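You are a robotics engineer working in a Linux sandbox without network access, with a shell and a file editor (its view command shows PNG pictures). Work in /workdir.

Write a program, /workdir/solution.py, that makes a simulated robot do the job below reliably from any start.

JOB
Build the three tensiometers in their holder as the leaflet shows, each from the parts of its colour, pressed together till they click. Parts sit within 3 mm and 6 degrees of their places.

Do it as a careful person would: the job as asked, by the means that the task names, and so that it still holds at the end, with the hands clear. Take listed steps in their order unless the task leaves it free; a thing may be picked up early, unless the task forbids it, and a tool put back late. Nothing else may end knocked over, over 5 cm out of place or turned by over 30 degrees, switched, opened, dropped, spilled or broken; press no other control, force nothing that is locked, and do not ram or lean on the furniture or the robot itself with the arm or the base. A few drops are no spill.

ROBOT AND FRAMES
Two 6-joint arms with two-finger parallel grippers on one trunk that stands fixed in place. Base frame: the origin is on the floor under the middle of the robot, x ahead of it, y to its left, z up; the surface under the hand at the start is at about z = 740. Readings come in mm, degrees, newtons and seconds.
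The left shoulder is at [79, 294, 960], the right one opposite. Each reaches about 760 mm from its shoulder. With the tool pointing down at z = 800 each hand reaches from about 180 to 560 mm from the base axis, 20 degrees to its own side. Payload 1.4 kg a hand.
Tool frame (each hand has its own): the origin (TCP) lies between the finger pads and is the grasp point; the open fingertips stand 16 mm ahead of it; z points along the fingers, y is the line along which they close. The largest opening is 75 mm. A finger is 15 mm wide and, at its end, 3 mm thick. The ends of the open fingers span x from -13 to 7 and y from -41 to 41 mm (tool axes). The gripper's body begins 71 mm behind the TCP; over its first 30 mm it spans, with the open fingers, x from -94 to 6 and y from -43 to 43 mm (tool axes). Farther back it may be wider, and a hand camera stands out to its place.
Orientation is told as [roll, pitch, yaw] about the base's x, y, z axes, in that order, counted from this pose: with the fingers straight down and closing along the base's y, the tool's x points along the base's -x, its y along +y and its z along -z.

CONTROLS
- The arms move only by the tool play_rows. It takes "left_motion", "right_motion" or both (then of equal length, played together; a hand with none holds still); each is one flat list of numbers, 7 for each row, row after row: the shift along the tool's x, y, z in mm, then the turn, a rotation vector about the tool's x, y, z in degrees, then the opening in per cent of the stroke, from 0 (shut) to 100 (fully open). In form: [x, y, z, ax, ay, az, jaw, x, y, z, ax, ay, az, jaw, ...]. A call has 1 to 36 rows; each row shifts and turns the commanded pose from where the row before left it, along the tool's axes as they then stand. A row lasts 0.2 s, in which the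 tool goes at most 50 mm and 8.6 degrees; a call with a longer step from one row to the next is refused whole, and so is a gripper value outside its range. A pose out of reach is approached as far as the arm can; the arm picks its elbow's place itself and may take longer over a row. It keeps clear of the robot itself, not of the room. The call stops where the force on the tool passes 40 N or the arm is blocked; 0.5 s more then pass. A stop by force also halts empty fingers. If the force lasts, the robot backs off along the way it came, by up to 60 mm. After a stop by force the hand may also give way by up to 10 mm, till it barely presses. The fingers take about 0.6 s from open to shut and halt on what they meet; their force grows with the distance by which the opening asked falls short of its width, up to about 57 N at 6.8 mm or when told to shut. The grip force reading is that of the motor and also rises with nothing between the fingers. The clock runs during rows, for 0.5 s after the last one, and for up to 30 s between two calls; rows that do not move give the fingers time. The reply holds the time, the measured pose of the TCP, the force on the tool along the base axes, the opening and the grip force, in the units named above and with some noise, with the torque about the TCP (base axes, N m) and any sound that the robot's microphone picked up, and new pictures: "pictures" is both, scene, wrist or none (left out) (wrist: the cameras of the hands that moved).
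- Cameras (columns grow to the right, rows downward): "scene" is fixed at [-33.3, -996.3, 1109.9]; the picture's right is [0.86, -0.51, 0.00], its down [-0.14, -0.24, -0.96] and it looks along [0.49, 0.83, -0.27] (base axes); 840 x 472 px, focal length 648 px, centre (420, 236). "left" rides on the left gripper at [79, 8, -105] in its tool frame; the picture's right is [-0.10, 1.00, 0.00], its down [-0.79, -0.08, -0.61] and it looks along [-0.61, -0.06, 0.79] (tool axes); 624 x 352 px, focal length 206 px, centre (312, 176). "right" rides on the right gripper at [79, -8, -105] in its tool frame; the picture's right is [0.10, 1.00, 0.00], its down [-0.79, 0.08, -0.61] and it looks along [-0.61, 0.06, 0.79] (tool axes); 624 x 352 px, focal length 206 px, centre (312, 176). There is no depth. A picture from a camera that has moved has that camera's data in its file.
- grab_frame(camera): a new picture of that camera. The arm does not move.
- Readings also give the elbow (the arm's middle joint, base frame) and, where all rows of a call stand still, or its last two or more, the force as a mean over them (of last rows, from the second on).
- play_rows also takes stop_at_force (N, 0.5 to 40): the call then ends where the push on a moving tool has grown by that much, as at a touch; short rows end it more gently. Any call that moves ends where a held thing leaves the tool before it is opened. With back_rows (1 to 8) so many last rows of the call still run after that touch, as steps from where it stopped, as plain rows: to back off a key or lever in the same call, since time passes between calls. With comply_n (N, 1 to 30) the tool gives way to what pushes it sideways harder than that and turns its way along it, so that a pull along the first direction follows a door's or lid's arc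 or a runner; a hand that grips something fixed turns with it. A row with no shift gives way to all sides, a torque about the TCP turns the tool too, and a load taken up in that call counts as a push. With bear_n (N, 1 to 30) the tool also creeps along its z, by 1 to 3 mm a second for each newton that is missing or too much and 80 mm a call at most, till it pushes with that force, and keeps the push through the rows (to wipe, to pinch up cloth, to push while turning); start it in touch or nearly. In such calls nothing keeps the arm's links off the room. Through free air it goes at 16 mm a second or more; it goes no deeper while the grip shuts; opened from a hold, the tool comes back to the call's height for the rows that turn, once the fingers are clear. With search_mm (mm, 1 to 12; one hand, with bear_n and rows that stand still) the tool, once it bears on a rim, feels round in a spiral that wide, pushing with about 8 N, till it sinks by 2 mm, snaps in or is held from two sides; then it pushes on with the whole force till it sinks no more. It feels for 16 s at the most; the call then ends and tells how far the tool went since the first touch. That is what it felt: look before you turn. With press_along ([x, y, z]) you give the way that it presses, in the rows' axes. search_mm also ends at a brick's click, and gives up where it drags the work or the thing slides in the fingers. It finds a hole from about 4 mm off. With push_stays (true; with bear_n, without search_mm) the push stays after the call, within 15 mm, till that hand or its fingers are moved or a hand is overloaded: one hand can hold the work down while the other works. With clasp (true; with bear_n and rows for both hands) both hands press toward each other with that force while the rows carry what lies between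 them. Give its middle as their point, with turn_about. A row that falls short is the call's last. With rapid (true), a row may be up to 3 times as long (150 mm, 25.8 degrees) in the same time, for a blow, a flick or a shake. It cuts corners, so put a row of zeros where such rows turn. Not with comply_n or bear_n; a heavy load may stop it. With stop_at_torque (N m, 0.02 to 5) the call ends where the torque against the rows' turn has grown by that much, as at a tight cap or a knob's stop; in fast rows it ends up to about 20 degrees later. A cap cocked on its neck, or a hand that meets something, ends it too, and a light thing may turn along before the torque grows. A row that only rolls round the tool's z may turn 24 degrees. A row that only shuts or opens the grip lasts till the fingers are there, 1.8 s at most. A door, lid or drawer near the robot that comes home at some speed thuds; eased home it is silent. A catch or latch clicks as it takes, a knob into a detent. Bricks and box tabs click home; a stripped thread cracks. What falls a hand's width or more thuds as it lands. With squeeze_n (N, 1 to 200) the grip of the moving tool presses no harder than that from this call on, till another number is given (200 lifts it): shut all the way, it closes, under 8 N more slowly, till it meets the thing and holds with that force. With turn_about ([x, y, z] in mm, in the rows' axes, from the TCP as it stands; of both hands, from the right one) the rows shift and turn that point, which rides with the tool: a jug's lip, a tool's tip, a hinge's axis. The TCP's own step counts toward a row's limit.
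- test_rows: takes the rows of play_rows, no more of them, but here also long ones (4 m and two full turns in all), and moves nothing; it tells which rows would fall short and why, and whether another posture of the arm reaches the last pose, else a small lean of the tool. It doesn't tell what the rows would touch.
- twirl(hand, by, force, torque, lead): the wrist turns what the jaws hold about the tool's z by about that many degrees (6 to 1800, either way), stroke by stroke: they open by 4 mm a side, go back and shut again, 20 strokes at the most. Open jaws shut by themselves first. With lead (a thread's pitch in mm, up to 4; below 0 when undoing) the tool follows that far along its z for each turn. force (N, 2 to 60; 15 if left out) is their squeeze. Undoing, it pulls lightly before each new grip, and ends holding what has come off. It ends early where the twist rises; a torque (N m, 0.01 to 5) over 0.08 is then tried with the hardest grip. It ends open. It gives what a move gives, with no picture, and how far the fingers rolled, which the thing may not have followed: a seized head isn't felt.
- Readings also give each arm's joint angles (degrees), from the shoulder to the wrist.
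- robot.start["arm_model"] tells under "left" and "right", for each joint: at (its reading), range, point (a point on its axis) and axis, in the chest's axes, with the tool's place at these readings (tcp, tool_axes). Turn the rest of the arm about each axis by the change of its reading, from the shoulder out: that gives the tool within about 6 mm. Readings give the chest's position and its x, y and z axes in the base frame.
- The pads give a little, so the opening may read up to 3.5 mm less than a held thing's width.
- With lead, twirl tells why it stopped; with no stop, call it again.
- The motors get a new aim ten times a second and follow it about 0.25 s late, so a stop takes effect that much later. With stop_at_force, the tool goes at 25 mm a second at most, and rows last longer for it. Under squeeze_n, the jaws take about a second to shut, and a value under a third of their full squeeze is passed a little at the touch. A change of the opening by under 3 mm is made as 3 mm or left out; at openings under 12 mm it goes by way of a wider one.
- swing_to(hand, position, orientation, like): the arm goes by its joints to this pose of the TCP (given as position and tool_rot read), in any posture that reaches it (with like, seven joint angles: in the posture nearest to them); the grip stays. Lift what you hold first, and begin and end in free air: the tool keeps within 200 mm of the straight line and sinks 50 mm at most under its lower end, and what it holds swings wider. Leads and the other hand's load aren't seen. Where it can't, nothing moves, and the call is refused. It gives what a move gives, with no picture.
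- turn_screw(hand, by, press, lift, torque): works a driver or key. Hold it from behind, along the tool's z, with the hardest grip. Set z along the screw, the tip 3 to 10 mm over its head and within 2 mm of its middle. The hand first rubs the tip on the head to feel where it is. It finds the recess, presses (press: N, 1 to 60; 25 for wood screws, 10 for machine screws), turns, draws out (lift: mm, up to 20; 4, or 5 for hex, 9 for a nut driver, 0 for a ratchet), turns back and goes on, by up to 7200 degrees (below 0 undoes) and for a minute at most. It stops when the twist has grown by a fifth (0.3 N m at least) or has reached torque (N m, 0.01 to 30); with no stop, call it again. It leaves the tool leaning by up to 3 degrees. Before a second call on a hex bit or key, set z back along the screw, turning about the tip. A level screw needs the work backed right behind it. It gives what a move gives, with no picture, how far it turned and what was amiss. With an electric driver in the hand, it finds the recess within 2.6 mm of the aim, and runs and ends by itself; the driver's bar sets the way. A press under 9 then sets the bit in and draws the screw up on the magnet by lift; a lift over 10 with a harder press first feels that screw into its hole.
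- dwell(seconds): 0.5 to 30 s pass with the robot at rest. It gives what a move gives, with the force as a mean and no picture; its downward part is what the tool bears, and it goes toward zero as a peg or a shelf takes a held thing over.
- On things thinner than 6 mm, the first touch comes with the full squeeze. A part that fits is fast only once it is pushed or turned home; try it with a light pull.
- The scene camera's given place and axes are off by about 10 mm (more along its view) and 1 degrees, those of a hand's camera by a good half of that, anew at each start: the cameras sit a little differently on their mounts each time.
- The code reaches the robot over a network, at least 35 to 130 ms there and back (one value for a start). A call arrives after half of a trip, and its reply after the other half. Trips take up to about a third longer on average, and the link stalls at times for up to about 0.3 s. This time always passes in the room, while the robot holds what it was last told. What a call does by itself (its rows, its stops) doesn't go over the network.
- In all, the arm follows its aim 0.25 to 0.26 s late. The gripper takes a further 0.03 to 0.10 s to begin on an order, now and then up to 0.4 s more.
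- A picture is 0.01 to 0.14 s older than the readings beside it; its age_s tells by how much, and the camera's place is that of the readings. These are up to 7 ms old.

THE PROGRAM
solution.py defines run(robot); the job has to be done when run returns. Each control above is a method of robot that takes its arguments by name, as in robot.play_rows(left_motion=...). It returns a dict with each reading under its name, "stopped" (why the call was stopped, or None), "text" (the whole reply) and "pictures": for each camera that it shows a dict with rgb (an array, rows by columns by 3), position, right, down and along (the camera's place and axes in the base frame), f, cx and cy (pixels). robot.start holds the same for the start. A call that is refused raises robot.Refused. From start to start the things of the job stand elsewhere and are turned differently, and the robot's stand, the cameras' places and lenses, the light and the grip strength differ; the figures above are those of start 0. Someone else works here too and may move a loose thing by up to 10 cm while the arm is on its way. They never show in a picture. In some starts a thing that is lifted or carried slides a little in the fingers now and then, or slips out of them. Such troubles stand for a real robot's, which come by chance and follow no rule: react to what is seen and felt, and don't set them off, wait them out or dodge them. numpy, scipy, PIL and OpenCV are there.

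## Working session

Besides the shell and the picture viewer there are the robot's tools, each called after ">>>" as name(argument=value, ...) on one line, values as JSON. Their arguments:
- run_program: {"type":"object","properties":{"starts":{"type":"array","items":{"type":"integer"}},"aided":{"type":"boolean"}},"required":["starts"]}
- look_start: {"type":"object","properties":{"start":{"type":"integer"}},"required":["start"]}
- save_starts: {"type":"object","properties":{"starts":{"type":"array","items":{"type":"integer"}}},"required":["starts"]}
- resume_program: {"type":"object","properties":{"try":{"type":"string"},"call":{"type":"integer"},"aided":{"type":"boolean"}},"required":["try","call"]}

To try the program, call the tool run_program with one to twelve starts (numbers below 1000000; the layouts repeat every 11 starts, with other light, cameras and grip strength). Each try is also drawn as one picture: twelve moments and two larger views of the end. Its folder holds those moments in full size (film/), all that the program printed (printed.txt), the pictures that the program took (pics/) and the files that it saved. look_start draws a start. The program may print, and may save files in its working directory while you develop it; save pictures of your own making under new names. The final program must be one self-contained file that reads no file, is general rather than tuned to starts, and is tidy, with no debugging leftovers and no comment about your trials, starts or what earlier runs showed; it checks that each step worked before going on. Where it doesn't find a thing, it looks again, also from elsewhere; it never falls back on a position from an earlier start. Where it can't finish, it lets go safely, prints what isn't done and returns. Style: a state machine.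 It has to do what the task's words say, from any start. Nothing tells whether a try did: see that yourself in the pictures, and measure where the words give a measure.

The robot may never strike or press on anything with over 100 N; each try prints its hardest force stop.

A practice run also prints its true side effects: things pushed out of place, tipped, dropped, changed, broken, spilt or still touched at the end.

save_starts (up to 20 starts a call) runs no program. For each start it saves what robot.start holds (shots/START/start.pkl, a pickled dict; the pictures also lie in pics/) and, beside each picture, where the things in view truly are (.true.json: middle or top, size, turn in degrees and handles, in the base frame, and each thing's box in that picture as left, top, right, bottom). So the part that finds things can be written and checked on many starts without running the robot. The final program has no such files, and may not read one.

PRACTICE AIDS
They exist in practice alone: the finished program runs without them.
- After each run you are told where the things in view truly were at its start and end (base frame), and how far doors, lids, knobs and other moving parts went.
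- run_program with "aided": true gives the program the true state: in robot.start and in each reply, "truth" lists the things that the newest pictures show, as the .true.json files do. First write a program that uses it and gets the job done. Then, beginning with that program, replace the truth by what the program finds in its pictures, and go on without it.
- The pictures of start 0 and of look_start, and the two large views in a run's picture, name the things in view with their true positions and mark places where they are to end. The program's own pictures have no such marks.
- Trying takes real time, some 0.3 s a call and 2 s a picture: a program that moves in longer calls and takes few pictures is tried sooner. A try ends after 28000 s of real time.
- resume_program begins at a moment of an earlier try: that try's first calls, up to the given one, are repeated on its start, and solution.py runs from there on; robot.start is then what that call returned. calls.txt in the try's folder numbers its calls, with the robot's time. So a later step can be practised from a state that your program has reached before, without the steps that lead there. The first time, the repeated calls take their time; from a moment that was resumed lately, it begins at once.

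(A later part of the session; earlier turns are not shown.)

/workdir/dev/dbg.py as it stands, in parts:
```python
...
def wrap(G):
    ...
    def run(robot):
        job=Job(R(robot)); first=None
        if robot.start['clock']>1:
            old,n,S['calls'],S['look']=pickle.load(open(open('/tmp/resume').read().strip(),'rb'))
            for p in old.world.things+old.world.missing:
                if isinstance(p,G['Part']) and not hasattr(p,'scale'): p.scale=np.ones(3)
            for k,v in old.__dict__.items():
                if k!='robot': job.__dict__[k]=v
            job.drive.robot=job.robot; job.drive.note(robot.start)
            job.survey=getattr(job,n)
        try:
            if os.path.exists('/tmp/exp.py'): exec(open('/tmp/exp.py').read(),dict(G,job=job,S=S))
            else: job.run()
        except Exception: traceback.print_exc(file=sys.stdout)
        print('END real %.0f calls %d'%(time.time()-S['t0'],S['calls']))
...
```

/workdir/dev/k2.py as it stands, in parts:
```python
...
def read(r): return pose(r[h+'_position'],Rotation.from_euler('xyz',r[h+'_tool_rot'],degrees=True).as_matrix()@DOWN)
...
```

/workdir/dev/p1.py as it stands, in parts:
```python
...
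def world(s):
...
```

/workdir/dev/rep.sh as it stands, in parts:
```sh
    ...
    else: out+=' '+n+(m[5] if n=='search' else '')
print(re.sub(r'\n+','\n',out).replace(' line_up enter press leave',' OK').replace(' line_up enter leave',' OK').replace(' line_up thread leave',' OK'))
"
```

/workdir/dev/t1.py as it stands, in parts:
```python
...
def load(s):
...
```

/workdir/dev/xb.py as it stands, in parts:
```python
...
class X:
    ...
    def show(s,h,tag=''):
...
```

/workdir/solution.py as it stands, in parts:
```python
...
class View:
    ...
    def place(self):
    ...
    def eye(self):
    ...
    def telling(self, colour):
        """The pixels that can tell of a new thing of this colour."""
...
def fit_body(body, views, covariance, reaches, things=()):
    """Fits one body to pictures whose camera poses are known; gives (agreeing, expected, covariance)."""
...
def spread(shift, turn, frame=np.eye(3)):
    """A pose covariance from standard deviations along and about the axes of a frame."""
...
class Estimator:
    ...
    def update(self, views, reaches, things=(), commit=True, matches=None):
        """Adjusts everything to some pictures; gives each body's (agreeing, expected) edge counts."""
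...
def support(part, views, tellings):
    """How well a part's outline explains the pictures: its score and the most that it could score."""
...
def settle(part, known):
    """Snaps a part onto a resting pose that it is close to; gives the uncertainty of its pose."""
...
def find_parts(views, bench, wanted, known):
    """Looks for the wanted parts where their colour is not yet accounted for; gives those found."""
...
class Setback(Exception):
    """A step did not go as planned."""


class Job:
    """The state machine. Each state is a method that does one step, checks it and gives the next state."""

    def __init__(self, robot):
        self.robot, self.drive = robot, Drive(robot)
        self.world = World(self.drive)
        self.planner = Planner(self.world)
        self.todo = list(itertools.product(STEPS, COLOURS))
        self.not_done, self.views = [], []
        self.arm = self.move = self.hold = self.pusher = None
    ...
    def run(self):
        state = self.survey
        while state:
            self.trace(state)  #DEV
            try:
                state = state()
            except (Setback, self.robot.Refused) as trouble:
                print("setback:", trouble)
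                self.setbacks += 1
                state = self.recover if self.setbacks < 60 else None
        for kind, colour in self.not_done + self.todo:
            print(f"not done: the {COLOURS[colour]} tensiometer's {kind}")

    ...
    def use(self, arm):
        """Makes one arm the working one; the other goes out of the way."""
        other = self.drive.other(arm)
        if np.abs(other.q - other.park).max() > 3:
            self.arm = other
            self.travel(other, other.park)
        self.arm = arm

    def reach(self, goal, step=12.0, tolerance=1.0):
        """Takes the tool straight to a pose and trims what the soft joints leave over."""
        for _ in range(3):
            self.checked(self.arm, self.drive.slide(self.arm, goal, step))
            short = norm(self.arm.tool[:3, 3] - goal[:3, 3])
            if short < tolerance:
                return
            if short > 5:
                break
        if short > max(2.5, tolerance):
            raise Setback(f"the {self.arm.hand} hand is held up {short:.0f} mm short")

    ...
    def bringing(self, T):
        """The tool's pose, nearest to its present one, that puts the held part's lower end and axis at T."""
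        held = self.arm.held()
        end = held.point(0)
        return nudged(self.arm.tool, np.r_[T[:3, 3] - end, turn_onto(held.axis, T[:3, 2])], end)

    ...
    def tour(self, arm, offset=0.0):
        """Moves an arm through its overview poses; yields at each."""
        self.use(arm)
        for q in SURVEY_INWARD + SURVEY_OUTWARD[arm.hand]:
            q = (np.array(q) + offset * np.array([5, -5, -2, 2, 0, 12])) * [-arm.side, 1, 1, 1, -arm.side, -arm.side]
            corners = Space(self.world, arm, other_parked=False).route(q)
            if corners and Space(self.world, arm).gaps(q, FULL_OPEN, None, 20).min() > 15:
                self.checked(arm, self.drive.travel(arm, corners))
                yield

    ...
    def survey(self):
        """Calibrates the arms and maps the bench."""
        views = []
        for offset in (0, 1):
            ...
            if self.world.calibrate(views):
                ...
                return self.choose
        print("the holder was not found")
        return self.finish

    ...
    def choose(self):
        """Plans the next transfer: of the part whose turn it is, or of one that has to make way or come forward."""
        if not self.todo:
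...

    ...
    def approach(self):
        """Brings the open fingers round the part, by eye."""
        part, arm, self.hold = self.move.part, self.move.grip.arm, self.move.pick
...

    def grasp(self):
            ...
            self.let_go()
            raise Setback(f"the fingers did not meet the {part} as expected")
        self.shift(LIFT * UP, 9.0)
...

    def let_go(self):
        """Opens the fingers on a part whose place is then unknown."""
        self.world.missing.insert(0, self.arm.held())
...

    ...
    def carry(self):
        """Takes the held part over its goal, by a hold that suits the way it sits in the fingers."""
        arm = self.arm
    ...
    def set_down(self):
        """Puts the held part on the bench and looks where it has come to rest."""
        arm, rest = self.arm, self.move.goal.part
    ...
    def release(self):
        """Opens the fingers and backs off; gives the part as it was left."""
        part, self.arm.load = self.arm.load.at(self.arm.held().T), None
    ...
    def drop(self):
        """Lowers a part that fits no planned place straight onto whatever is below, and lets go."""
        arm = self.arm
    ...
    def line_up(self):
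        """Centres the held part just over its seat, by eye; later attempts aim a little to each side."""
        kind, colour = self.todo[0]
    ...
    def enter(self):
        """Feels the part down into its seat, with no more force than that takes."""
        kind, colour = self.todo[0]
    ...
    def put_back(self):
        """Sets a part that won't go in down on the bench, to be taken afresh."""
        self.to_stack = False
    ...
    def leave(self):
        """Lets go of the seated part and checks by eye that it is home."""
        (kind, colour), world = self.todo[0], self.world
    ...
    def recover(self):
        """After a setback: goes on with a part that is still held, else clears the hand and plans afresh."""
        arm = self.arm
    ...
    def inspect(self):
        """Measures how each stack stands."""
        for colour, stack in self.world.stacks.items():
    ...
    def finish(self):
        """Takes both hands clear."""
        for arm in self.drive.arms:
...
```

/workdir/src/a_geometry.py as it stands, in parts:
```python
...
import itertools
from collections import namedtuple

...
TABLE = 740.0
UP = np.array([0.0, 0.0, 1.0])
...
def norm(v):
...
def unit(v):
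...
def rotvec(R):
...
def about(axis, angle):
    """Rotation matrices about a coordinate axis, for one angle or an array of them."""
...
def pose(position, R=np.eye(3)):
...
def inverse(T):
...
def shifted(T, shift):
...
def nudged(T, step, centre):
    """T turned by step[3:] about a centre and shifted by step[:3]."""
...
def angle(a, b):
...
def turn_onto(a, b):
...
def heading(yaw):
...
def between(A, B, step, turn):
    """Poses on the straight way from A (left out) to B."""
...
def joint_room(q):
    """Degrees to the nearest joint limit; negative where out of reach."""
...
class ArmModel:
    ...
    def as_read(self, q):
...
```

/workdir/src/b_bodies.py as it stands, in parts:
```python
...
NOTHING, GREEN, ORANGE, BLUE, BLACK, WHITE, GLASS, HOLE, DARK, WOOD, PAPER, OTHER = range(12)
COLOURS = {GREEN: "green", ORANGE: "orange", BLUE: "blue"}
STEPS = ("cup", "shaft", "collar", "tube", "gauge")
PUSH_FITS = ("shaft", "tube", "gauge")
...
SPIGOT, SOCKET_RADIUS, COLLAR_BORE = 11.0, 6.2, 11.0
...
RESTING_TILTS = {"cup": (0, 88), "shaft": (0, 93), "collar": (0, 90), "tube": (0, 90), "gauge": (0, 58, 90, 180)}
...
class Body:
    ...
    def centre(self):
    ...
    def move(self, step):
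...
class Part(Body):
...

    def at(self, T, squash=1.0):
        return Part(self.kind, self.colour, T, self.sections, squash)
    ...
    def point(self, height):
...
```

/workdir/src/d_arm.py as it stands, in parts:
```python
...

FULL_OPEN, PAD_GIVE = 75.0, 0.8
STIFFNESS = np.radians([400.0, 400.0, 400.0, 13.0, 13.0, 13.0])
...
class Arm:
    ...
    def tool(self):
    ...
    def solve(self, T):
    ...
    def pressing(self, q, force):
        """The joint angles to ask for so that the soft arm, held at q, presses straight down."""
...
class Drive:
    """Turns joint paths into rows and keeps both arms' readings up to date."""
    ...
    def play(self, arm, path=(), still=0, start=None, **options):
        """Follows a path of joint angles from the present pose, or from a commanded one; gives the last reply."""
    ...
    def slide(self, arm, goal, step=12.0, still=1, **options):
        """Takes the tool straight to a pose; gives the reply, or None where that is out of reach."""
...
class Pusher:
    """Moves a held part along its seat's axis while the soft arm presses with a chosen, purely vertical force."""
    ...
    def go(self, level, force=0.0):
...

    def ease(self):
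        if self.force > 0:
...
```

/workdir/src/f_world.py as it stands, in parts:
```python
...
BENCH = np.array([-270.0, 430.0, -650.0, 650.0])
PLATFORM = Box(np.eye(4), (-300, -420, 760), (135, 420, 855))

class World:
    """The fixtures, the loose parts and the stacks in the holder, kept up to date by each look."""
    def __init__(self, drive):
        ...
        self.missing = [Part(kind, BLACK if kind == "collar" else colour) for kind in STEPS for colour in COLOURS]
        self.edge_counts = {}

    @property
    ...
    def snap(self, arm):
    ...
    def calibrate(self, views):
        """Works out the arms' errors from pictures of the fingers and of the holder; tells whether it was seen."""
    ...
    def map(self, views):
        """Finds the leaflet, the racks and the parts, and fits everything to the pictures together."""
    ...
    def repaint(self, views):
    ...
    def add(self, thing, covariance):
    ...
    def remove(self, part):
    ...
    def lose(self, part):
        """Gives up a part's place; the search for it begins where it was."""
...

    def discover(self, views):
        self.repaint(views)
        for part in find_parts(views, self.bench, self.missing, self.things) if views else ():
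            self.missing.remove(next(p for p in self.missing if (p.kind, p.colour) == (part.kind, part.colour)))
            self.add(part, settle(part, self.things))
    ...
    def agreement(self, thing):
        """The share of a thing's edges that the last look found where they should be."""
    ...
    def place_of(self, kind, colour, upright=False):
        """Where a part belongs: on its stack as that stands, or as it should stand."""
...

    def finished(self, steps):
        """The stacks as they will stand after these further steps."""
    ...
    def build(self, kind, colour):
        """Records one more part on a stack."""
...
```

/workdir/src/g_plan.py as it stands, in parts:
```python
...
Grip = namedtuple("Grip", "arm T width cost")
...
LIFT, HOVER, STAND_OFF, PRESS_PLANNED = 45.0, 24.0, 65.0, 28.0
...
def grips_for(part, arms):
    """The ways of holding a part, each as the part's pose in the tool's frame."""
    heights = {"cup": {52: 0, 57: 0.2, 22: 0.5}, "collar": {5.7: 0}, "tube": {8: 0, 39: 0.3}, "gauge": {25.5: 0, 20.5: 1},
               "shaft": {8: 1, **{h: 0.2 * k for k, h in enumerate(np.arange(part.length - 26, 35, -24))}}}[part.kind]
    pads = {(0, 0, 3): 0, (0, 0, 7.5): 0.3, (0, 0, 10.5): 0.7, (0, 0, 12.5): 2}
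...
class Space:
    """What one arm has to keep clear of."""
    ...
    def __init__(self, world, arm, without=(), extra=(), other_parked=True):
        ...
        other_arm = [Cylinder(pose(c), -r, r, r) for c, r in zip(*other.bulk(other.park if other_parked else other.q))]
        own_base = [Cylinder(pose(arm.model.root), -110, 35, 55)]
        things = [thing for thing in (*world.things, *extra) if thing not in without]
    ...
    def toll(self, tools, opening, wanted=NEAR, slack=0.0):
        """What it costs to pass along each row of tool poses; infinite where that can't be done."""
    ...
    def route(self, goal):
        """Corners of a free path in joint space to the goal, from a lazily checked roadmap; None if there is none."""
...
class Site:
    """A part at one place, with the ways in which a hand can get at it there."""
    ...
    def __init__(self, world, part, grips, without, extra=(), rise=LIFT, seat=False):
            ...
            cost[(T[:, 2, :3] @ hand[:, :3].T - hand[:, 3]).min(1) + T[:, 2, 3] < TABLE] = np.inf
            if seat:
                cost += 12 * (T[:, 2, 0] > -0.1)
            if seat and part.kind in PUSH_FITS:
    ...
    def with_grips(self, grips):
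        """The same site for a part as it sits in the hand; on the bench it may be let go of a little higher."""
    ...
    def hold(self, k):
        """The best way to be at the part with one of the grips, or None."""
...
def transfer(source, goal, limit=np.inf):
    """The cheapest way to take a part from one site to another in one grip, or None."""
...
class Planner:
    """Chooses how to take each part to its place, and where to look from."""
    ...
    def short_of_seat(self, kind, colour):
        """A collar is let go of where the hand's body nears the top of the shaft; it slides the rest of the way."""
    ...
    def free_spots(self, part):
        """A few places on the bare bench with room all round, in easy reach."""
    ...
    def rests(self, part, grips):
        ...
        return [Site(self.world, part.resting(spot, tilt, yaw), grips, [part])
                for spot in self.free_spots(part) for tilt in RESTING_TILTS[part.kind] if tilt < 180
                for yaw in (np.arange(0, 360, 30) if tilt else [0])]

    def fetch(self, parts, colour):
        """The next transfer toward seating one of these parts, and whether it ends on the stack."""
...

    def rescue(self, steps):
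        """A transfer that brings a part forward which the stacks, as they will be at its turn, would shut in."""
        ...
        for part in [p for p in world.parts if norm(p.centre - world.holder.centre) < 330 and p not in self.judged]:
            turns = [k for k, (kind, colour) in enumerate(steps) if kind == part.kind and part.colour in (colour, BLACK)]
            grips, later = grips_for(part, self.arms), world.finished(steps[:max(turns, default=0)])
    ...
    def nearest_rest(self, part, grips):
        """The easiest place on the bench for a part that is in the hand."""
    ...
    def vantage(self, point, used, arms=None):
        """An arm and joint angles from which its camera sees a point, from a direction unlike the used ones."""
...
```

```bash
cd /workdir; cp -r src /tmp/src_ctx4; python - <<'E'
import re
def sub(f,a,b,n=1):
    s=open(f).read(); assert s.count(a)>=1,(f,a); open(f,'w').write(s.replace(a,b,n))
W='src/f_world.py'; G='src/g_plan.py'; D='src/d_arm.py'
sub(W,"(135, 420, 855))","(167, 420, 855))")
sub(W,"        self.edge_counts = {}\n","        self.edge_counts, self.tried = {}, []\n")
sub(W,'''    def discover(self, views):
        self.repaint(views)
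        for part in find_parts(views, self.bench, self.missing, self.things) if views else ():
''','''    def spot(self, views):
        """The missing parts that some pictures seem to show."""
        self.repaint(views)
        return find_parts(views, self.bench, self.missing, self.things) if views else []

    def discover(self, views):
        for part in self.spot(views):
''')
sub(W,'''    def finished(self, steps):''','''    def perch(self, part, colour):
        """How far a loose part is above its place if it sits on the axis of that stack; else None."""
        off = carry(inverse(self.place_of(part.kind, colour)), part.centre) - part.middle
        return float(off[2]) if norm(off[:2]) < 9 and off[2] > -8 else None

    def find_on_stack(self, part, colour, views):
        """A part as the pictures show it on its stack, home or not; None if they don't show it there."""
        seat, heights = self.place_of(part.kind, colour), np.arange(0, self.entry(part.kind, colour) + 3, 4)
        self.repaint(views)
        tellings = [view.telling(part.colour) for view in views]
        scores = np.array([support(part.at(seat @ pose(h * UP)), views, tellings) for h in heights])
        shares = scores[:, 0] / (scores[:, 1] + 30)
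        height = heights[shares.argmax()]
        seen = part.at(seat @ pose(height * UP))
        covariance = spread([1.5, 1.5, 4], 1.5) if height < 10 else spread(3.0, 10.0)
        agreeing, expected, _ = fit_body(seen, views, covariance, (9, 6, 4, 3, 2, 2), self.things)
        print(f"   check {agreeing}/{expected} share {shares.max():.2f} at {height}", carry(inverse(seat), seen.point(0)).round(1), round(seen.tilt, 1))  #DEV
        return seen if agreeing > 0.4 * expected + 3 and shares.max() > 0.2 and self.perch(seen, colour) is not None else None

    def finished(self, steps):''')
sub(G,"-110, 35, 55)]","-110, 35, 62)]")
sub(G,'''"shaft": {8: 1, **{h: 0.2 * k for k, h in enumerate(np.arange(part.length - 26, 35, -24))}}}[part.kind]''',
'''"shaft": {8: 1, part.length - 14: 1, **{h: 0.2 * k for k, h in enumerate(np.arange(part.length - 26, 35, -24))}}
               }[part.kind]''')
sub(G,'''            if seat:
                cost += 12''','''            for tried in (tool for hand, tool in world.tried if hand is arm):
                cost += 2.5 * (norm(T[:, :3, 3] - tried[:3, 3]) < 15) * ((T[:, :3, :3] * tried[:3, :3]).sum((1, 2)) > 2.85)
            if seat:
                cost += 12''')
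sub(G,'''    def rescue(self, steps):''','''    def take_hold(self, part):
        """A hold on a part that stands on its stack, for pressing it there."""
        site = Site(self.world, part, grips_for(part, self.arms), [part], rise=8.0, seat=True)
        return transfer(site, site)

    def rescue(self, steps):''')
sub(G,'''                for spot in self.free_spots(part) for tilt in RESTING_TILTS[part.kind] if tilt < 180
''','''                for spot in self.free_spots(part) for tilt in RESTING_TILTS[part.kind][:1 if part.kind == "collar" else 3]
''')
sub(D,'''    def ease(self):''','''    def can_press(self, force):
        """Whether the command for this force stays near enough to the arm for it not to count as blocked."""
        lead = self.arm.model.as_read(self.arm.pressing(self.arm.solve(self.seated), force))
        return norm(lead[:3, 3] - self.arm.read[:3, 3]) < MOST_LAG

    def ease(self):''')
sub(D,"FULL_OPEN, PAD_GIVE = 75.0, 0.8","FULL_OPEN, PAD_GIVE, MOST_LAG = 75.0, 0.8, 112.0")
sub('src/a_geometry.py',"from collections import namedtuple","from collections import Counter, namedtuple")
E
cat > src/h_job.py <<'E'
from g_plan import *  #DEV


# ---------------------------------------------------------------- the job

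SURVEY_INWARD = [(0, 9, 96, 75, 0, 0), (42, 4, 105, 71, 0, -21), (33, 3, 109, 69, 0, 96), (36, 27, 75, 66, -16, 6),
                 (36, 24, 87, 41, -3, -60), (21, 24, 87, 49, 16, 60), (8, 28, 78, 46, 0, 0)]
SURVEY_OUTWARD = {"left": [(5, 20, 86, 60, -10, 59), (9, 23, 84, 55, 10, -59)],
                  "right": [(-9, 20, 86, 60, -10, 59), (-7, 23, 84, 55, 10, -59), (-34, 22, 83, 63, 0, -9),
                            (-33, 3, 109, 69, 0, -96), (-21, 11, 96, 73, 0, 22)]}
BORE_EDGE = 10.7
HOOK = [(0, 0, 4), (18, -2.2, 2), (18, -2.2, -3.5), (18, 3.2, -3.5), (9, 3.2, -3.5), (0, 3.2, -4.5), (0, 0, -9)]
SOFT_SQUEEZE, ENTRY_FORCE, PRESS_STEP, PRESS_MOST = 5.0, 6.0, 4.0, 64.0
MOST_PLANS, MOST_RESCUES, MOST_ENTRIES, MOST_PRESSES, MOST_SETBACKS = 10, 8, 4, 3, 60


class Setback(Exception):
    """A step did not go as planned."""


class Job:
    """The state machine. Each state is a method that does one step, checks it and gives the next state."""

    def __init__(self, robot):
        self.robot, self.drive = robot, Drive(robot)
        self.world = World(self.drive)
        self.planner = Planner(self.world)
        self.todo = list(itertools.product(STEPS, COLOURS))
        self.put_off, self.views, self.doubted = [], [], []
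        self.arm = self.move = self.hold = self.pusher = None
        self.to_stack = self.in_place = False
        self.tries, self.searches = Counter(), Counter()
        self.entries = self.rounds = self.setbacks = 0

    def run(self):
        state = self.survey
        while state:
            self.trace(state)  #DEV
            try:
                state = state()
            except (Setback, self.robot.Refused, np.linalg.LinAlgError) as trouble:
                print("setback:", trouble)
                self.setbacks += 1
                state = self.recover if self.setbacks < MOST_SETBACKS + 15 else None
        for kind, colour in self.put_off + self.todo:
            print(f"not done: the {COLOURS[colour]} tensiometer's {kind}")

    # ------------------------------------------------------------ motions

    def checked(self, reply):
        if reply is None:
            raise Setback(f"the {self.arm.hand} arm can't reach that far")
        if reply["stopped"]:
            raise Setback(reply["stopped"])

    def travel(self, goal):
        """Takes the working arm to some joint angles by a free path."""
        corners = Space(self.world, self.arm, other_parked=False).route(goal)
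        if corners is None:
            raise Setback(f"no free path for the {self.arm.hand} arm")
        self.checked(self.drive.travel(self.arm, corners))

    def use(self, arm):
        """Makes one arm the working one; the other goes out of the way."""
        other = self.drive.other(arm)
        if np.abs(other.q - other.park).max() > 3:
            self.arm = other
            self.travel(other.park)
        self.arm = arm

    def close_in(self, goal, step, tolerance):
        """Takes the tool straight to a pose and trims what the soft joints leave over; gives what remains."""
        for _ in range(3):
            self.checked(self.drive.slide(self.arm, goal, step))
            short = norm(self.arm.tool[:3, 3] - goal[:3, 3])
            if not tolerance < short < 5:
                break
        return short

    def reach(self, goal, step=12.0, tolerance=1.0):
        short = self.close_in(goal, step, tolerance)
        if short > 2.5:
            raise Setback(f"the {self.arm.hand} hand is held up {short:.0f} mm short")

    def shift(self, way, step=16.0):
        self.checked(self.drive.slide(self.arm, shifted(self.arm.tool, way), step))

    def bringing(self, T):
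        """The tool's pose, nearest to its present one, that puts the held part's lower end and axis at T."""
        held = self.arm.held()
        end = held.point(0)
        return nudged(self.arm.tool, np.r_[T[:3, 3] - end, turn_onto(held.axis, T[:3, 2])], end)

    def look(self, target=None, unsure=()):
        self.views = [self.world.look(self.arm, target, unsure)]

    def look_again(self, point, target=None, unsure=()):
        """Adds a picture of a point from a new direction, if there is a place to take it from."""
        arm, q = self.planner.vantage(point, [view.eye for view in self.views])
        if arm:
            self.use(arm)
            self.travel(q)
            self.views.append(self.world.look(arm, target, unsure))

    def tour(self, arm, offset=0.0):
        """Moves an arm through its overview poses; yields at each."""
        for q in SURVEY_INWARD + SURVEY_OUTWARD[arm.hand]:
            self.use(arm)
            q = (np.array(q) + offset * np.array([5, -5, -2, 2, 0, 12])) * [-arm.side, 1, 1, 1, -arm.side, -arm.side]
            corners = Space(self.world, arm, other_parked=False).route(q)
            if corners and Space(self.world, arm).gaps(q, FULL_OPEN, None, 20).min() > 15:
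                self.checked(self.drive.travel(arm, corners))
                yield

    # ------------------------------------------------------------ states: finding and choosing

    def survey(self):
        """Calibrates the arms and maps the bench."""
        views = []
        for offset in (0, 1):
            views += [self.world.snap(arm) for arm in self.drive.arms for _ in self.tour(arm, offset)]
            if self.world.calibrate(views):
                self.world.map(views)
                return self.choose
        print("the holder was not found")
        return self.finish

    def sought(self):
        """The missing parts that are worth another search; the one whose turn it is gets the most."""
        kind, colour = self.todo[0]
        return [part for part in self.world.missing
                if self.searches[part] < (4 if not self.candidates() and part.serves(kind, colour) else 1)]

    def candidates(self):
        """The loose parts that will do for the present step; one that is on the stack already rules out the others."""
        kind, colour = self.todo[0]
        parts = [part for part in self.world.parts if part.serves(kind, colour)]
        return [part for part in parts if self.world.perch(part, colour) is not None] or parts

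    def lookouts(self, parts):
        """Adds picture after picture: of where some parts were last, then of the whole bench; yields at each."""
        yield
        for part in [part for part in parts if part.T[2, 3] > TABLE - 50]:
            for _ in range(3):
                if part in self.world.missing:
                    self.look_again(np.r_[part.centre[:2], TABLE + 15])
                    yield
        for arm in sorted(self.drive.arms, key=lambda arm: arm is not self.arm):
            for _ in self.tour(arm, (1, -1, 0, 2)[max(self.searches[part] for part in parts) % 4]):
                self.views.append(self.world.look(arm))
                yield

    def search(self):
        """Looks for missing parts; each find is confirmed from a second direction."""
        parts = self.sought()
        self.searches.update(parts)
        for _ in self.lookouts(parts):
            finds = self.world.spot(self.views)
            for find in finds:
                self.look_again(find.centre)
            if finds:
                self.world.discover(self.views)
            if not any(part in self.world.missing for part in parts):
                break
        self.views = []
        return self.choose

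    def choose(self):
        """Plans the next transfer: of the part whose turn it is, or of one that has to make way or come forward."""
        if self.setbacks > MOST_SETBACKS:
            return self.finish
        if not self.todo:
            return self.take_up_again if self.put_off and self.rounds < 2 else self.inspect
        if self.sought():
            return self.search
        (kind, colour), parts = self.todo[0], self.candidates()
        height = self.world.perch(parts[0], colour) if parts else None
        self.entries, self.to_stack = 0, False
        self.in_place = kind in PUSH_FITS and height is not None and height < 6 and self.tries["press"] % MOST_PRESSES > 0
        self.move = self.tries["rescue"] < MOST_RESCUES and self.planner.rescue(self.todo)
        if self.move:
            self.tries["rescue"], self.in_place = self.tries["rescue"] + 1, False
        elif parts and self.tries["plan"] < MOST_PLANS:
            self.tries["plan"] += 1
            self.move, self.to_stack = (self.planner.take_hold(parts[0]), True) if self.in_place \
                else self.planner.fetch(parts, colour)
        return self.approach if self.move else self.abandon

    def next_step(self, todo):
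        self.todo, self.doubted, self.world.tried = todo, [], []
        self.tries.clear()
        return self.choose

    def abandon(self):
        """Puts one tensiometer off and goes on with the others."""
        colour = self.todo[0][1]
        self.put_off += [step for step in self.todo if step[1] == colour]
        return self.next_step([step for step in self.todo if step[1] != colour])

    def take_up_again(self):
        """Gives what was put off another round."""
        todo, self.put_off = sorted(self.put_off, key=lambda step: STEPS.index(step[0])), []
        self.rounds += 1
        self.searches.clear()
        return self.next_step(todo)

    # ------------------------------------------------------------ states: picking up

    def sight(self, part):
        """Looks at a part; it is given up if it shows badly, unless a search has confirmed it at that place."""
        self.look(part)
        if part in self.world.parts and self.world.agreement(part) < 0.35 and not self.in_place \
                and not any(norm(part.centre - place) < 4 for place in self.doubted):
            self.doubted.append(part.centre)
            self.world.lose(part)
        return part in self.world.parts

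    def approach(self):
        """Brings the open fingers round the part, by eye."""
        part, arm, self.hold = self.move.part, self.move.grip.arm, self.move.pick
        on_part = inverse(part.T) @ self.hold.tool
        self.world.tried.append((arm, self.hold.tool))
        self.use(arm)
        arm.jaw = self.hold.opening
        self.travel(arm.solve(shifted(self.hold.tool, self.hold.way_out)))
        if not self.sight(part):
            return self.choose
        way_in = shifted(part.T @ on_part, np.linspace(1, 0, 7)[:, None] * self.hold.way_out)
        if np.isinf(Space(self.world, arm).toll(way_in[None], self.hold.opening, slack=0.6)[0]):
            return self.choose
        self.reach(way_in[4], 20.0, 1.6)
        if not self.sight(part):
            self.shift(0.7 * self.hold.way_out)
            return self.choose
        self.reach(part.T @ on_part, 7.0)
        return self.grasp

    def grasp(self):
        """Shuts the fingers clear of the bench, checks the width, lifts the part and measures how it sits."""
        arm, part, grip = self.arm, self.move.part, self.move.grip
        for _ in range(5):
            if arm.force[2] > 6:
                self.shift(UP)
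        off = inverse(arm.tool) @ part.T @ inverse(grip.T)
        self.world.remove(part)
        arm.taken = nudged(grip.T, np.r_[off[:3, 3], rotvec(off[:3, :3])] * [1, 0, 1, 0, 1, 0], np.zeros(3))
        arm.load = part.at(arm.taken)
        self.drive.grip(arm, 0, SOFT_SQUEEZE if part.kind == "collar" else 200.0)
        if not grip.width - 5.5 < arm.opening < max(grip.width, 2 * part.radius) + 3:
            self.let_go()
            raise Setback(f"the fingers did not meet the {part} as expected")
        if self.in_place:
            self.pusher = Pusher(self.drive, arm, self.bringing(self.world.place_of(*self.todo[0])))
            return self.press
        tops = [s.point(s.length)[2] for s in self.world.stacks.values() if norm((s.centre - part.centre)[:2]) < 15]
        self.shift(max([LIFT] + [top - part.lowest() + 15 for top in tops]) * UP, 9.0)
        self.look()
        return self.carry

    def let_go(self):
        """Opens the fingers on a part whose place is then unknown."""
        self.world.missing.insert(0, self.arm.held())
        self.arm.load, self.views = None, []
        self.drive.grip(self.arm, max(self.hold.opening, self.arm.opening + 6))

    # ------------------------------------------------------------ states: putting down

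    def carry(self):
        """Takes the held part over its goal, by a hold that suits the way it sits in the fingers."""
        arm = self.arm
        grips = [Grip(arm, arm.load.T, arm.opening + 1.5, 0.0)]
        goal = self.move.goal.with_grips(grips)
        if not goal.hold(0):
            self.to_stack = False
            goal = self.planner.nearest_rest(arm.held(), grips)
        if not goal:
            return self.drop
        self.move, self.hold = self.move._replace(goal=goal), goal.hold(0)
        self.world.tried.append((arm, self.hold.tool))
        self.travel(arm.solve(shifted(self.hold.tool, goal.rise * UP)))
        return self.line_up if self.to_stack else self.set_down

    def set_down(self):
        """Puts the held part on the bench and looks where it has come to rest."""
        rest = self.move.goal.part
        self.look()
        self.reach(self.bringing(shifted(rest.T, 8 * UP)), 14.0, 2.0)
        self.checked(self.drive.slide(self.arm, self.bringing(rest.T), 3.0))
        part = self.release()
        self.world.add(part, settle(part, self.world.things))
        self.sight(part)
        return self.choose

    def release(self):
        """Opens the fingers and backs off; gives the part as it was left."""
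        part, self.arm.load = self.arm.load.at(self.arm.held().T), None
        self.drive.grip(self.arm, self.hold.opening)
        self.drive.slide(self.arm, shifted(self.arm.tool, self.hold.way_out), 11.0)
        return part

    def drop(self):
        """Lowers a part that fits no planned place straight onto whatever is below, and lets go."""
        arm = self.arm
        depths = np.arange(0.0, arm.held().lowest() - TABLE, 2.0)
        q = arm.solve(shifted(arm.tool, -depths[:, None] * UP))
        gaps = Space(self.world, arm).gaps(np.nan_to_num(q), arm.opening, arm.load, 2).min(1)
        self.drive.play(arm, q[:np.cumprod((joint_room(q) > 0) & (gaps > 0)).sum():3], still=1)
        self.let_go()
        self.shift(STAND_OFF * UP)
        return self.choose

    # ------------------------------------------------------------ states: assembling

    def line_up(self):
        """Centres the held part just over its seat, by eye; later attempts aim a little to each side."""
        kind, colour = self.todo[0]
        aim = heading(120 * self.entries) * 1.5 * (self.entries > 1) + (self.world.entry(kind, colour) + 5) * UP
        for _ in range(2):
            self.look(self.world.stacks.get(colour))
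            seat = self.world.place_of(kind, colour)
            if angle(self.arm.held().axis, seat[:3, 2]) > 8:
                return self.try_again
            for _ in range(3):
                off = carry(inverse(seat), self.arm.held().point(0)) - aim
                if norm(off[:2]) < 0.6 and abs(off[2]) < 2:
                    break
                self.checked(self.drive.slide(self.arm, self.bringing(seat @ pose(aim)), 8.0))
        self.drive.clicked = False
        return self.thread if kind == "collar" else self.enter

    def try_again(self):
        """Lifts a part clear of its seat, to bring it up afresh."""
        self.entries += 1
        self.shift(HOVER * UP)
        return self.carry if self.entries < MOST_ENTRIES else self.put_back

    def hook(self, shoulder, way):
        """The tool's path that tilts the held collar, hooks one edge of its bore over the shoulder and levels it."""
        axis, level = shoulder[:3, 2], self.bringing(shoulder)
        ahead = way * unit(np.cross(self.arm.tool[:3, 1], axis))
        edge = pose(shoulder[:3, 3] - BORE_EDGE * ahead, np.c_[ahead, np.cross(axis, ahead), axis])
        keys = [edge @ pose([x, 0, z], about(1, -tilt)) @ inverse(edge) @ level for tilt, x, z in HOOK]
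        return np.vstack([between(a, b, 2.5, 3.0) for a, b in zip([self.arm.tool] + keys, keys)])

    def thread(self):
        """Hooks a collar over the shaft's shoulder and checks that it then slides down freely."""
        arm, world, (kind, colour) = self.arm, self.world, self.todo[0]
        seat, entry = world.place_of(kind, colour), world.entry(kind, colour)
        shoulder, lowest = entry - SPIGOT, self.planner.short_of_seat(kind, colour)
        space = Space(world, arm, [world.stacks[colour]])
        hooks = [self.hook(seat @ pose(shoulder * UP), way) for way in ((1, -1), (-1, 1))[self.entries % 2]]
        path = next((tools for tools in hooks if np.isfinite(space.toll(tools[None], arm.opening)[0])), None)
        if path is not None:
            self.checked(self.drive.play(arm, arm.solve(path), still=1))
        pusher = Pusher(self.drive, arm, self.bringing(seat))
        for step in (8, 10, 25, 25):
            self.checked(pusher.go(max(pusher.level - step, lowest)))
            if pusher.height > pusher.level + 5 or pusher.level == lowest:
                break
        if pusher.height < shoulder - 22:
            return self.leave
        self.checked(pusher.go(entry + 6))
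        return self.try_again

    def enter(self):
        """Feels the part down into its seat, with no more force than that takes."""
        kind, colour = self.todo[0]
        entry, force = self.world.entry(kind, colour), 0.0
        pusher = self.pusher = Pusher(self.drive, self.arm, self.bringing(self.world.place_of(kind, colour)))
        self.checked(pusher.go(entry - 4))
        while pusher.height > 2.5 and force <= ENTRY_FORCE:
            before = pusher.height
            self.checked(pusher.go(max(0.0, before - (5 if before > entry - 6 else 9)), force))
            if pusher.height > before - 1.5:
                force += 2.0
        if kind in PUSH_FITS and pusher.height < entry - 6.5:
            return self.press
        pusher.go(pusher.height)
        if kind not in PUSH_FITS and pusher.height < entry - 8:
            return self.leave
        pusher.go(entry + 6)
        self.entries += 1
        return self.line_up if self.entries < MOST_ENTRIES else self.put_back

    def press(self):
        """Presses the part straight down, harder step by step, till it clicks."""
        pusher = self.pusher
        pusher.seated = self.bringing(self.world.place_of(*self.todo[0], upright=True))
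        self.tries["press"] += 1
        while not self.drive.clicked and pusher.force < PRESS_MOST and pusher.can_press(pusher.force + PRESS_STEP / 2):
            if pusher.go(0.0, pusher.force + PRESS_STEP / (1 if pusher.can_press(pusher.force + PRESS_STEP) else 2))["stopped"]:
                break
        pusher.ease()
        return self.plumb

    def plumb(self):
        """Sets the stack upright; once it holds together it is lifted a little, so that it can't stay wedged."""
        self.look(self.world.stacks[self.todo[0][1]])
        upright = self.world.place_of(*self.todo[0], upright=True)
        for rise in (5.0, 0.0) if self.drive.clicked else (2.0,):
            self.close_in(self.bringing(shifted(upright, rise * UP)), 3.0, 1.2)
        return self.leave

    def put_back(self):
        """Sets a part that won't go in down on the bench, to be taken afresh."""
        self.to_stack = False
        self.shift(HOVER * UP)
        rest = self.planner.nearest_rest(self.arm.held(), self.move.goal.grips)
        self.move = self.move._replace(goal=rest or self.move.goal)
        return self.carry if rest else self.drop

    def leave(self):
        """Lets go of the seated part and checks by eye that it is home."""
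        (kind, colour), world = self.todo[0], self.world
        part = self.release().at(world.place_of(kind, colour))
        self.look(world.stacks.get(colour), [part])
        for again in (True, True, False):
            seen = world.find_on_stack(part, colour, self.views)
            if not again or (seen and world.perch(seen, colour) < 3):
                break
            self.look_again(part.centre, world.stacks.get(colour), [part])
        home = seen and world.perch(seen, colour) < (6 if self.drive.clicked else 3)
        if kind in PUSH_FITS:
            home = (home or not seen) if self.drive.clicked else home and self.tries["press"] >= 2 * MOST_PRESSES
        if home:
            world.build(kind, colour)
            return self.next_step(self.todo[1:])
        if seen:
            world.add(seen, spread(1.0, 1.0))
        else:
            world.missing.insert(0, part)
        return self.choose

    # ------------------------------------------------------------ states: trouble and the end

    def recover(self):
        """After a setback: goes on with a part that is still held, else clears the hand and plans afresh."""
        arm = self.arm
        self.drive.play(arm, still=4)
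        if arm.load and arm.opening < self.move.grip.width - 6:
            self.let_go()
        if arm.load and self.to_stack and self.tries["press"] and self.world.perch(arm.held(), self.todo[0][1]) is not None:
            return self.leave
        space = Space(self.world, arm, other_parked=False)
        back = -arm.tool[:3, 2]
        ways = 50 * unit([UP, UP + back, back, self.hold.way_out if self.hold else UP])
        q = arm.solve(shifted(arm.tool, ways[:, None] * np.linspace(0.2, 1, 5)[:, None]))
        room = [space.gaps(path, arm.opening, arm.load, 15).min(1).sum() if joint_room(path).min() > 0 else -np.inf for path in q]
        if np.isfinite(max(room)):
            self.drive.play(arm, q[np.argmax(room)], still=1)
        if self.world.holder is None:
            return self.survey
        self.look()
        if not arm.load:
            return self.choose
        self.entries += 1
        return self.carry if self.entries < MOST_ENTRIES else self.put_back if self.entries < 2 * MOST_ENTRIES else self.drop

    def inspect(self):
        """Measures how each stack stands."""
        for colour, stack in self.world.stacks.items():
            self.views = []
            for _ in range(2):
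                self.look_again(stack.point(stack.length - 50), stack)
            print(COLOURS[colour], carry(inverse(self.world.holder.seat(colour)), stack.point(stack.length)).round(1))  #DEV
        return self.finish

    def finish(self):
        """Takes both hands clear."""
        for arm in self.drive.arms:
            self.use(arm)


def run(robot):
    Job(robot).run()
E
python - <<'E'
def sub(f,a,b,n=1):
    s=open(f).read(); assert s.count(a)>=1,(f,a); open(f,'w').write(s.replace(a,b,n))
sub('/workdir/src/b_bodies.py','''    def at(self, T, squash=1.0):''','''    def serves(self, kind, colour):
        return self.kind == kind and self.colour in (colour, BLACK)

    def at(self, T, squash=1.0):''')
sub('/workdir/src/g_plan.py',"[k for k, (kind, colour) in enumerate(steps) if kind == part.kind and part.colour in (colour, BLACK)]","[k for k, step in enumerate(steps) if part.serves(*step)]")
sub('/workdir/src/h_job.py','''        if arm.load and self.to_stack and self.tries["press"] and self.world.perch(arm.held(), self.todo[0][1]) is not None:
            return self.leave
''','''        if arm.load and self.pressed:
            return self.leave
''')
sub('/workdir/src/h_job.py',"self.to_stack = self.in_place = False","self.to_stack = self.in_place = self.pressed = False")
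sub('/workdir/src/h_job.py','''        self.tries["press"] += 1
''','''        self.tries["press"], self.pressed = self.tries["press"] + 1, True
''')
sub('/workdir/src/h_job.py',"self.entries, self.to_stack = 0, False","self.entries, self.to_stack, self.pressed = 0, False, False")
sub('/workdir/dev/dbg.py',"if k!='robot': job.__dict__[k]=v","if k!='robot' and not (k=='searches' and isinstance(v,int)): job.__dict__[k]=v\n            job.world.__dict__.setdefault('tried',[])")
sub('/workdir/dev/rep.sh',".replace(' line_up enter press leave',' OK')",".replace(' line_up enter press plumb leave',' OK')")
E
python build.py dev; python -m pyflakes solution.py 2>/dev/null | head
```

```text
2377 lines
```

>>> run_program(starts=[1,3])

```text
start 1: the program ran to its end; ended at 1027 s after 605 calls; force stops 0; side effects: none; picture: runs/027_start1/film.png
truly, at the start (base frame, mm): ceramic cup middle [487.0, 44.0, 778.0], turned 62.0 degrees; drip collar middle [301.0, 23.0, 746.0], turned 11.0 degrees; ceramic cup middle [550.0, 353.0, 778.0], turned -140.0 degrees; drip collar middle [578.0, -290.0, 746.0], turned -93.0 degrees; ceramic cup middle [335.0, 32.0, 778.0], turned 125.0 degrees; drip collar middle [393.0, -143.0, 746.0], turned -31.0 degrees; shaft middle [444.0, -136.0, 751.0], turned -173.0 degrees; sight tube middle [575.0, -485.0, 753.0], turned 102.0 degrees; vacuum gauge middle [357.0, -571.0, 757.0], turned -76.0 degrees; shaft middle [535.0, 193.0, 807.0], turned -97.0 degrees; sight tube middle [410.0, -246.0, 753.0], turned 31.0 degrees; vacuum gauge middle [569.0, -197.0, 757.0], turned 155.0 degrees; shaft middle [545.0, 274.0, 827.0], turned -97.0 degrees; sight tube middle [358.0, -364.0, 753.0], turned -112.0 degrees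; vacuum gauge middle [283.0, -340.0, 757.0], turned -113.0 degrees; cup rack middle [491.0, 199.0, 757.0], turned -97.0 degrees
truly, at the end (base frame, mm): ceramic cup middle [516.0, -15.0, 790.0], turned 82.0 degrees; drip collar middle [516.0, -205.0, 842.0], turned -32.0 degrees; ceramic cup middle [516.0, -110.0, 790.0], turned 174.0 degrees; drip collar middle [515.0, -14.0, 842.0], turned -67.0 degrees; ceramic cup middle [516.0, -205.0, 790.0], turned 82.0 degrees; drip collar middle [515.0, -110.0, 842.0], turned -40.0 degrees; shaft middle [515.0, -15.0, 853.0], turned -99.0 degrees; sight tube middle [515.0, -15.0, 906.0], turned -150.0 degrees; vacuum gauge middle [515.0, -15.0, 942.0], turned -5.0 degrees; shaft middle [516.0, -110.0, 873.0], turned -123.0 degrees; sight tube middle [516.0, -110.0, 946.0], turned -154.0 degrees; vacuum gauge middle [516.0, -110.0, 982.0], turned -154.0 degrees; shaft middle [516.0, -205.0, 893.0], turned -151.0 degrees; sight tube middle [516.0, -205.0, 986.0], turned -173.0 degrees; vacuum gauge middle [516.0, -205.0, 1022.0], turned -46.0 degrees; peg board middle [460.0, -425.0, 750.0], turned -90.0 degrees

[545 925s r911] approach blue gauge at [ 279. -344.  757.] t0 right lean 30 h22 cost 1.7 open 62 -> STACK
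   look 120 target [42 59] c [ 278.6 -343.5  756.8] t0.6
   look 121 target [59 74] c [ 278.6 -343.7  756.6] t1.2
setback: the right hand is held up 22 mm short
[551 934s r917] recover 
   look 122
[554 939s r920] choose 
[554 939s r921] approach blue gauge at [ 279. -344.  757.] t1 right lean 30 h22 cost 1.7 open 62 -> STACK
   look 123 target [41 59] c [ 279.  -344.6  756.7] t1.3
   look 124 target [53 80] c [ 279.3 -344.9  756.7] t1.0
[560 950s r928] grasp 
   look 125 load 0.87 d [ 0.3  0.7 -0.3  1.4] lean 31
[563 954s r933] carry w 46.6
[564 959s r937] line_up 
   look 126 target [ 90 107] c [ 511.2 -209.8  882.5] t0.1 load 0.68 d [ 0.4  0.4 -0.4  1.8] lean 32
   look 127 target [ 98 119] c [ 511.3 -209.7  882.5] t0.1 load 0.62 d [ 0.3  0.4 -0.5  1.8] lean 32
[570 966s r945] enter 
      push 6.5 0N h 5.4 [-0.3  0.1  0.   0.   0.4 -0. ] [4. 1. 1.]  
      push 0.4 0N h 3.2 [ 1.1  0.1 -0.   0.2 -0.6 -0. ] [4. 1. 5.]  
      push 0.0 0N h 3.2 [ 1.1  0.1 -0.   0.1 -0.6 -0.1] [3. 0. 5.]  
      push 0.0 2N h 2.3 [ 0.2 -0.5 -0.  -0.1 -0.4 -0.1] [-0. -0.  4.]  
[574 970s r951] press 
      push 0.0 6N h 0.7 [-2.4 -1.5  0.  -0.1  0.2 -0. ] [-3.  1.  5.]  
      push 0.0 10N h -0.1 [-2.9 -0.9  0.  -0.2  0.3  0. ] [ 2. -0. 13.]  
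      push 0.0 14N h -1.0 [-4.7 -1.2  0.  -0.4  1.  -0. ] [ 2. -0. 15.]  
      push 0.0 18N h -2.5 [-6.3 -2.6  0.  -0.5  1.5 -0.1] [-2.  0. 15.]  
      push 0.0 22N h -4.0 [-7.6 -1.8  0.  -0.6  1.8 -0. ] [-2. -1. 19.]  
      push 0.0 26N h -6.1 [-9.9 -2.6  0.  -0.8  2.4 -0.1] [ 0. -0. 20.] snap 
      push 0.0 0N h 0.5 [-4.4 -1.6  0.  -0.4  0.8 -0.1] [-8. -2. -2.]  
[581 978s r964] plumb 
   look 128 target [ 92 109] c [ 509.  -210.6  882.4] t1.1 load 0.65 d [0. 0. 0. 0.] lean 43
[586 985s r976] leave 
   look 129 target [39 50] c [ 511.1 -210.   882.4] t0.2
   check 54/72 share 0.85 at 0.0 [-0.2 -0.1  1.1] 2.2
[589 989s r980] choose 
[589 989s r980] inspect 
   look 130 target [ 70 116] c [512.8 -19.2 854.2] t1.2
   look 131 target [ 95 140] c [512.9 -21.1 854.2] t1.0
green [  2.7  -1.8 203.8]
   look 132 target [105 145] c [ 511.8 -115.7  874.4] t0.5
   look 133 target [ 80 122] c [ 512.  -115.1  874.3] t0.8
orange [  2.2   0.3 243.9]
   look 134 target [ 99 141] c [ 511.6 -209.7  894.4] t0.6
   look 135 target [ 93 138] c [ 511.1 -208.9  894.4] t0.4
blue [  1.1   1.2 283.9]
[604 1023s r1002] finish 
END real 1004 calls 605

start 3: the program ran to its end; ended at 1022 s after 638 calls; force stops 0; side effects: none; picture: runs/027_start3/film.png
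truly, at the start (base frame, mm): ceramic cup middle [345.0, 353.0, 778.0], turned 119.0 degrees; drip collar middle [324.0, 111.0, 746.0], turned -93.0 degrees; ceramic cup middle [484.0, 236.0, 790.0], turned 36.0 degrees; drip collar middle [364.0, -73.0, 746.0], turned -48.0 degrees; ceramic cup middle [473.0, -153.0, 790.0], turned -166.0 degrees; drip collar middle [410.0, -274.0, 746.0], turned 68.0 degrees; shaft middle [423.0, -23.0, 751.0], turned 155.0 degrees; sight tube middle [314.0, -366.0, 753.0], turned -142.0 degrees; vacuum gauge middle [352.0, -170.0, 757.0], turned 142.0 degrees; shaft middle [536.0, 251.0, 807.0], turned -87.0 degrees; sight tube middle [302.0, -442.0, 753.0], turned -150.0 degrees; vacuum gauge middle [572.0, -344.0, 757.0], turned -161.0 degrees; shaft middle [531.0, 333.0, 827.0], turned -87.0 degrees; sight tube middle [593.0, -193.0, 753.0], turned 101.0 degrees; vacuum gauge middle [437.0, -406.0, 769.0], turned 143.0 degrees; cup rack middle [491.0, 249.0, 757.0], turned -87.0 degrees
truly, at the end (base frame, mm): ceramic cup middle [514.0, -15.0, 790.0], turned 78.0 degrees; drip collar middle [512.0, -14.0, 842.0], turned -100.0 degrees; ceramic cup middle [515.0, -110.0, 790.0], turned 19.0 degrees; drip collar middle [515.0, -109.0, 842.0], turned -37.0 degrees; ceramic cup middle [515.0, -205.0, 790.0], turned -175.0 degrees; drip collar middle [515.0, -205.0, 842.0], turned 81.0 degrees; shaft middle [512.0, -13.0, 853.0], turned -132.0 degrees; sight tube middle [510.0, -12.0, 906.0], turned -152.0 degrees; vacuum gauge middle [508.0, -12.0, 942.0], turned 172.0 degrees; shaft middle [515.0, -110.0, 873.0], turned -125.0 degrees; sight tube middle [515.0, -110.0, 946.0], turned -160.0 degrees; vacuum gauge middle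 [515.0, -110.0, 982.0], turned -129.0 degrees; shaft middle [513.0, -205.0, 893.0], turned -141.0 degrees; sight tube middle [511.0, -204.0, 986.0], turned -136.0 degrees; vacuum gauge middle [511.0, -204.0, 1022.0], turned 166.0 degrees; cup rack middle [491.0, 249.0, 757.0], turned -87.0 degrees
5.4 [-5.6 -2.7  0.  -1.   1.8 -0.2] [ 1.  1. 22.]  
      push 0.0 30N h -8.0 [-7.5 -3.1  0.1 -1.1  2.6 -0.2] [ 1.  1. 23.] snap 
      push 0.0 0N h 0.9 [-3.1  0.3  0.   0.   0.8 -0. ] [2. 1. 5.]  
[581 930s r931] plumb 
   look 120 target [107 125] c [ 511.1 -109.   862.6] t0.2 load 0.54 d [ 0.5 -0.5 -0.6  2.4] lean 32
[586 936s r940] leave 
   look 121 target [91 99] c [ 512.6 -108.5  862.6] t0.9
   check 57/69 share 0.75 at 0.0 [0.9 0.7 0. ] 1.8
[589 940s r944] choose 
[589 940s r944] approach blue gauge at [ 438. -405.  770.] t1 right lean 30 h22 cost 1.3 open 62 -> STACK
   look 122 target [57 77] c [ 438.2 -405.5  769.6] t0.8
   look 123 target [52 85] c [ 438.5 -405.7  769.6] t1.1
[597 952s r952] grasp 
   look 124 load 0.86 d [ 0.5 -0.3 -0.2  1.5] lean 32
[600 957s r956] carry w 46.8
[601 960s r960] line_up 
   look 125 target [ 96 108] c [ 513.7 -203.1  882.4] t0.6 load 0.67 d [ 0.7 -0.3 -0.4  1.9] lean 32
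   look 126 target [102 121] c [ 513.9 -202.7  882.3] t0.5 load 0.59 d [ 0.5 -0.3 -0.4  2. ] lean 32
[605 965s r966] enter 
      push 6.5 0N h 6.6 [ 0.6  0.2  0.   0.1 -0.  -0.1] [3. 1. 2.]  
      push 1.6 0N h 3.4 [ 1.7  0.7 -0.   0.2 -0.6 -0.1] [4. 1. 4.]  
      push 0.0 0N h 3.3 [ 2.9  0.9 -0.   0.1 -0.9 -0.1] [-4. -1. -1.]  
      push 0.0 2N h 2.7 [ 1.8  0.5 -0.   0.  -0.8 -0.2] [-1. -1.  2.]  
      push 0.0 4N h 1.4 [ 0.8 -0.2 -0.  -0.3 -0.4 -0.2] [-2. -0.  4.]  
[610 971s r972] press 
      push 0.0 8N h 0.3 [-1.4 -0.7 -0.  -0.6  0.  -0.2] [-4. -0.  5.]  
      push 0.0 12N h -0.4 [-0.9 -0.6 -0.  -0.6  0.1 -0.1] [ 0. -1.  9.]  
      push 0.0 16N h -2.1 [-5.5 -0.8 -0.  -0.4  1.5  0.1] [-3. -0. 11.] snap 
      push 0.0 0N h 0.9 [-3.8 -0.7 -0.  -0.1  0.6  0.1] [3. 1. 4.]  
[614 975s r978] plumb 
   look 127 target [ 90 111] c [ 512.7 -202.2  882.3] t1.0 load 0.69 d [ 0.  0.  0. -0.] lean 42
[619 981s r987] leave 
   look 128 target [56 66] c [ 512.7 -202.5  882.3] t0.9
   check 55/73 share 0.81 at 0.0 [0.1 0.1 0.4] 1.6
[622 986s r991] choose 
[622 986s r991] inspect 
   look 129 target [ 89 120] c [510.2 -11.2 854.3] t2.2
   look 130 target [ 89 138] c [510.9 -13.4 854.3] t0.9
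green [ -3.1   0.7 203.9]
   look 131 target [102 139] c [ 513.9 -108.8  874.4] t0.7
   look 132 target [ 85 118] c [ 514.1 -108.2  874.3] t1.0
orange [  2.6   0.4 243.9]
   look 133 target [ 94 135] c [ 512.9 -202.6  894.3] t0.3
   look 134 target [ 95 135] c [ 512.2 -201.8  894.3] t0.6
blue [ -3.3   2.3 283.9]
[637 1018s r1011] finish 
END real 1013 calls 638
```

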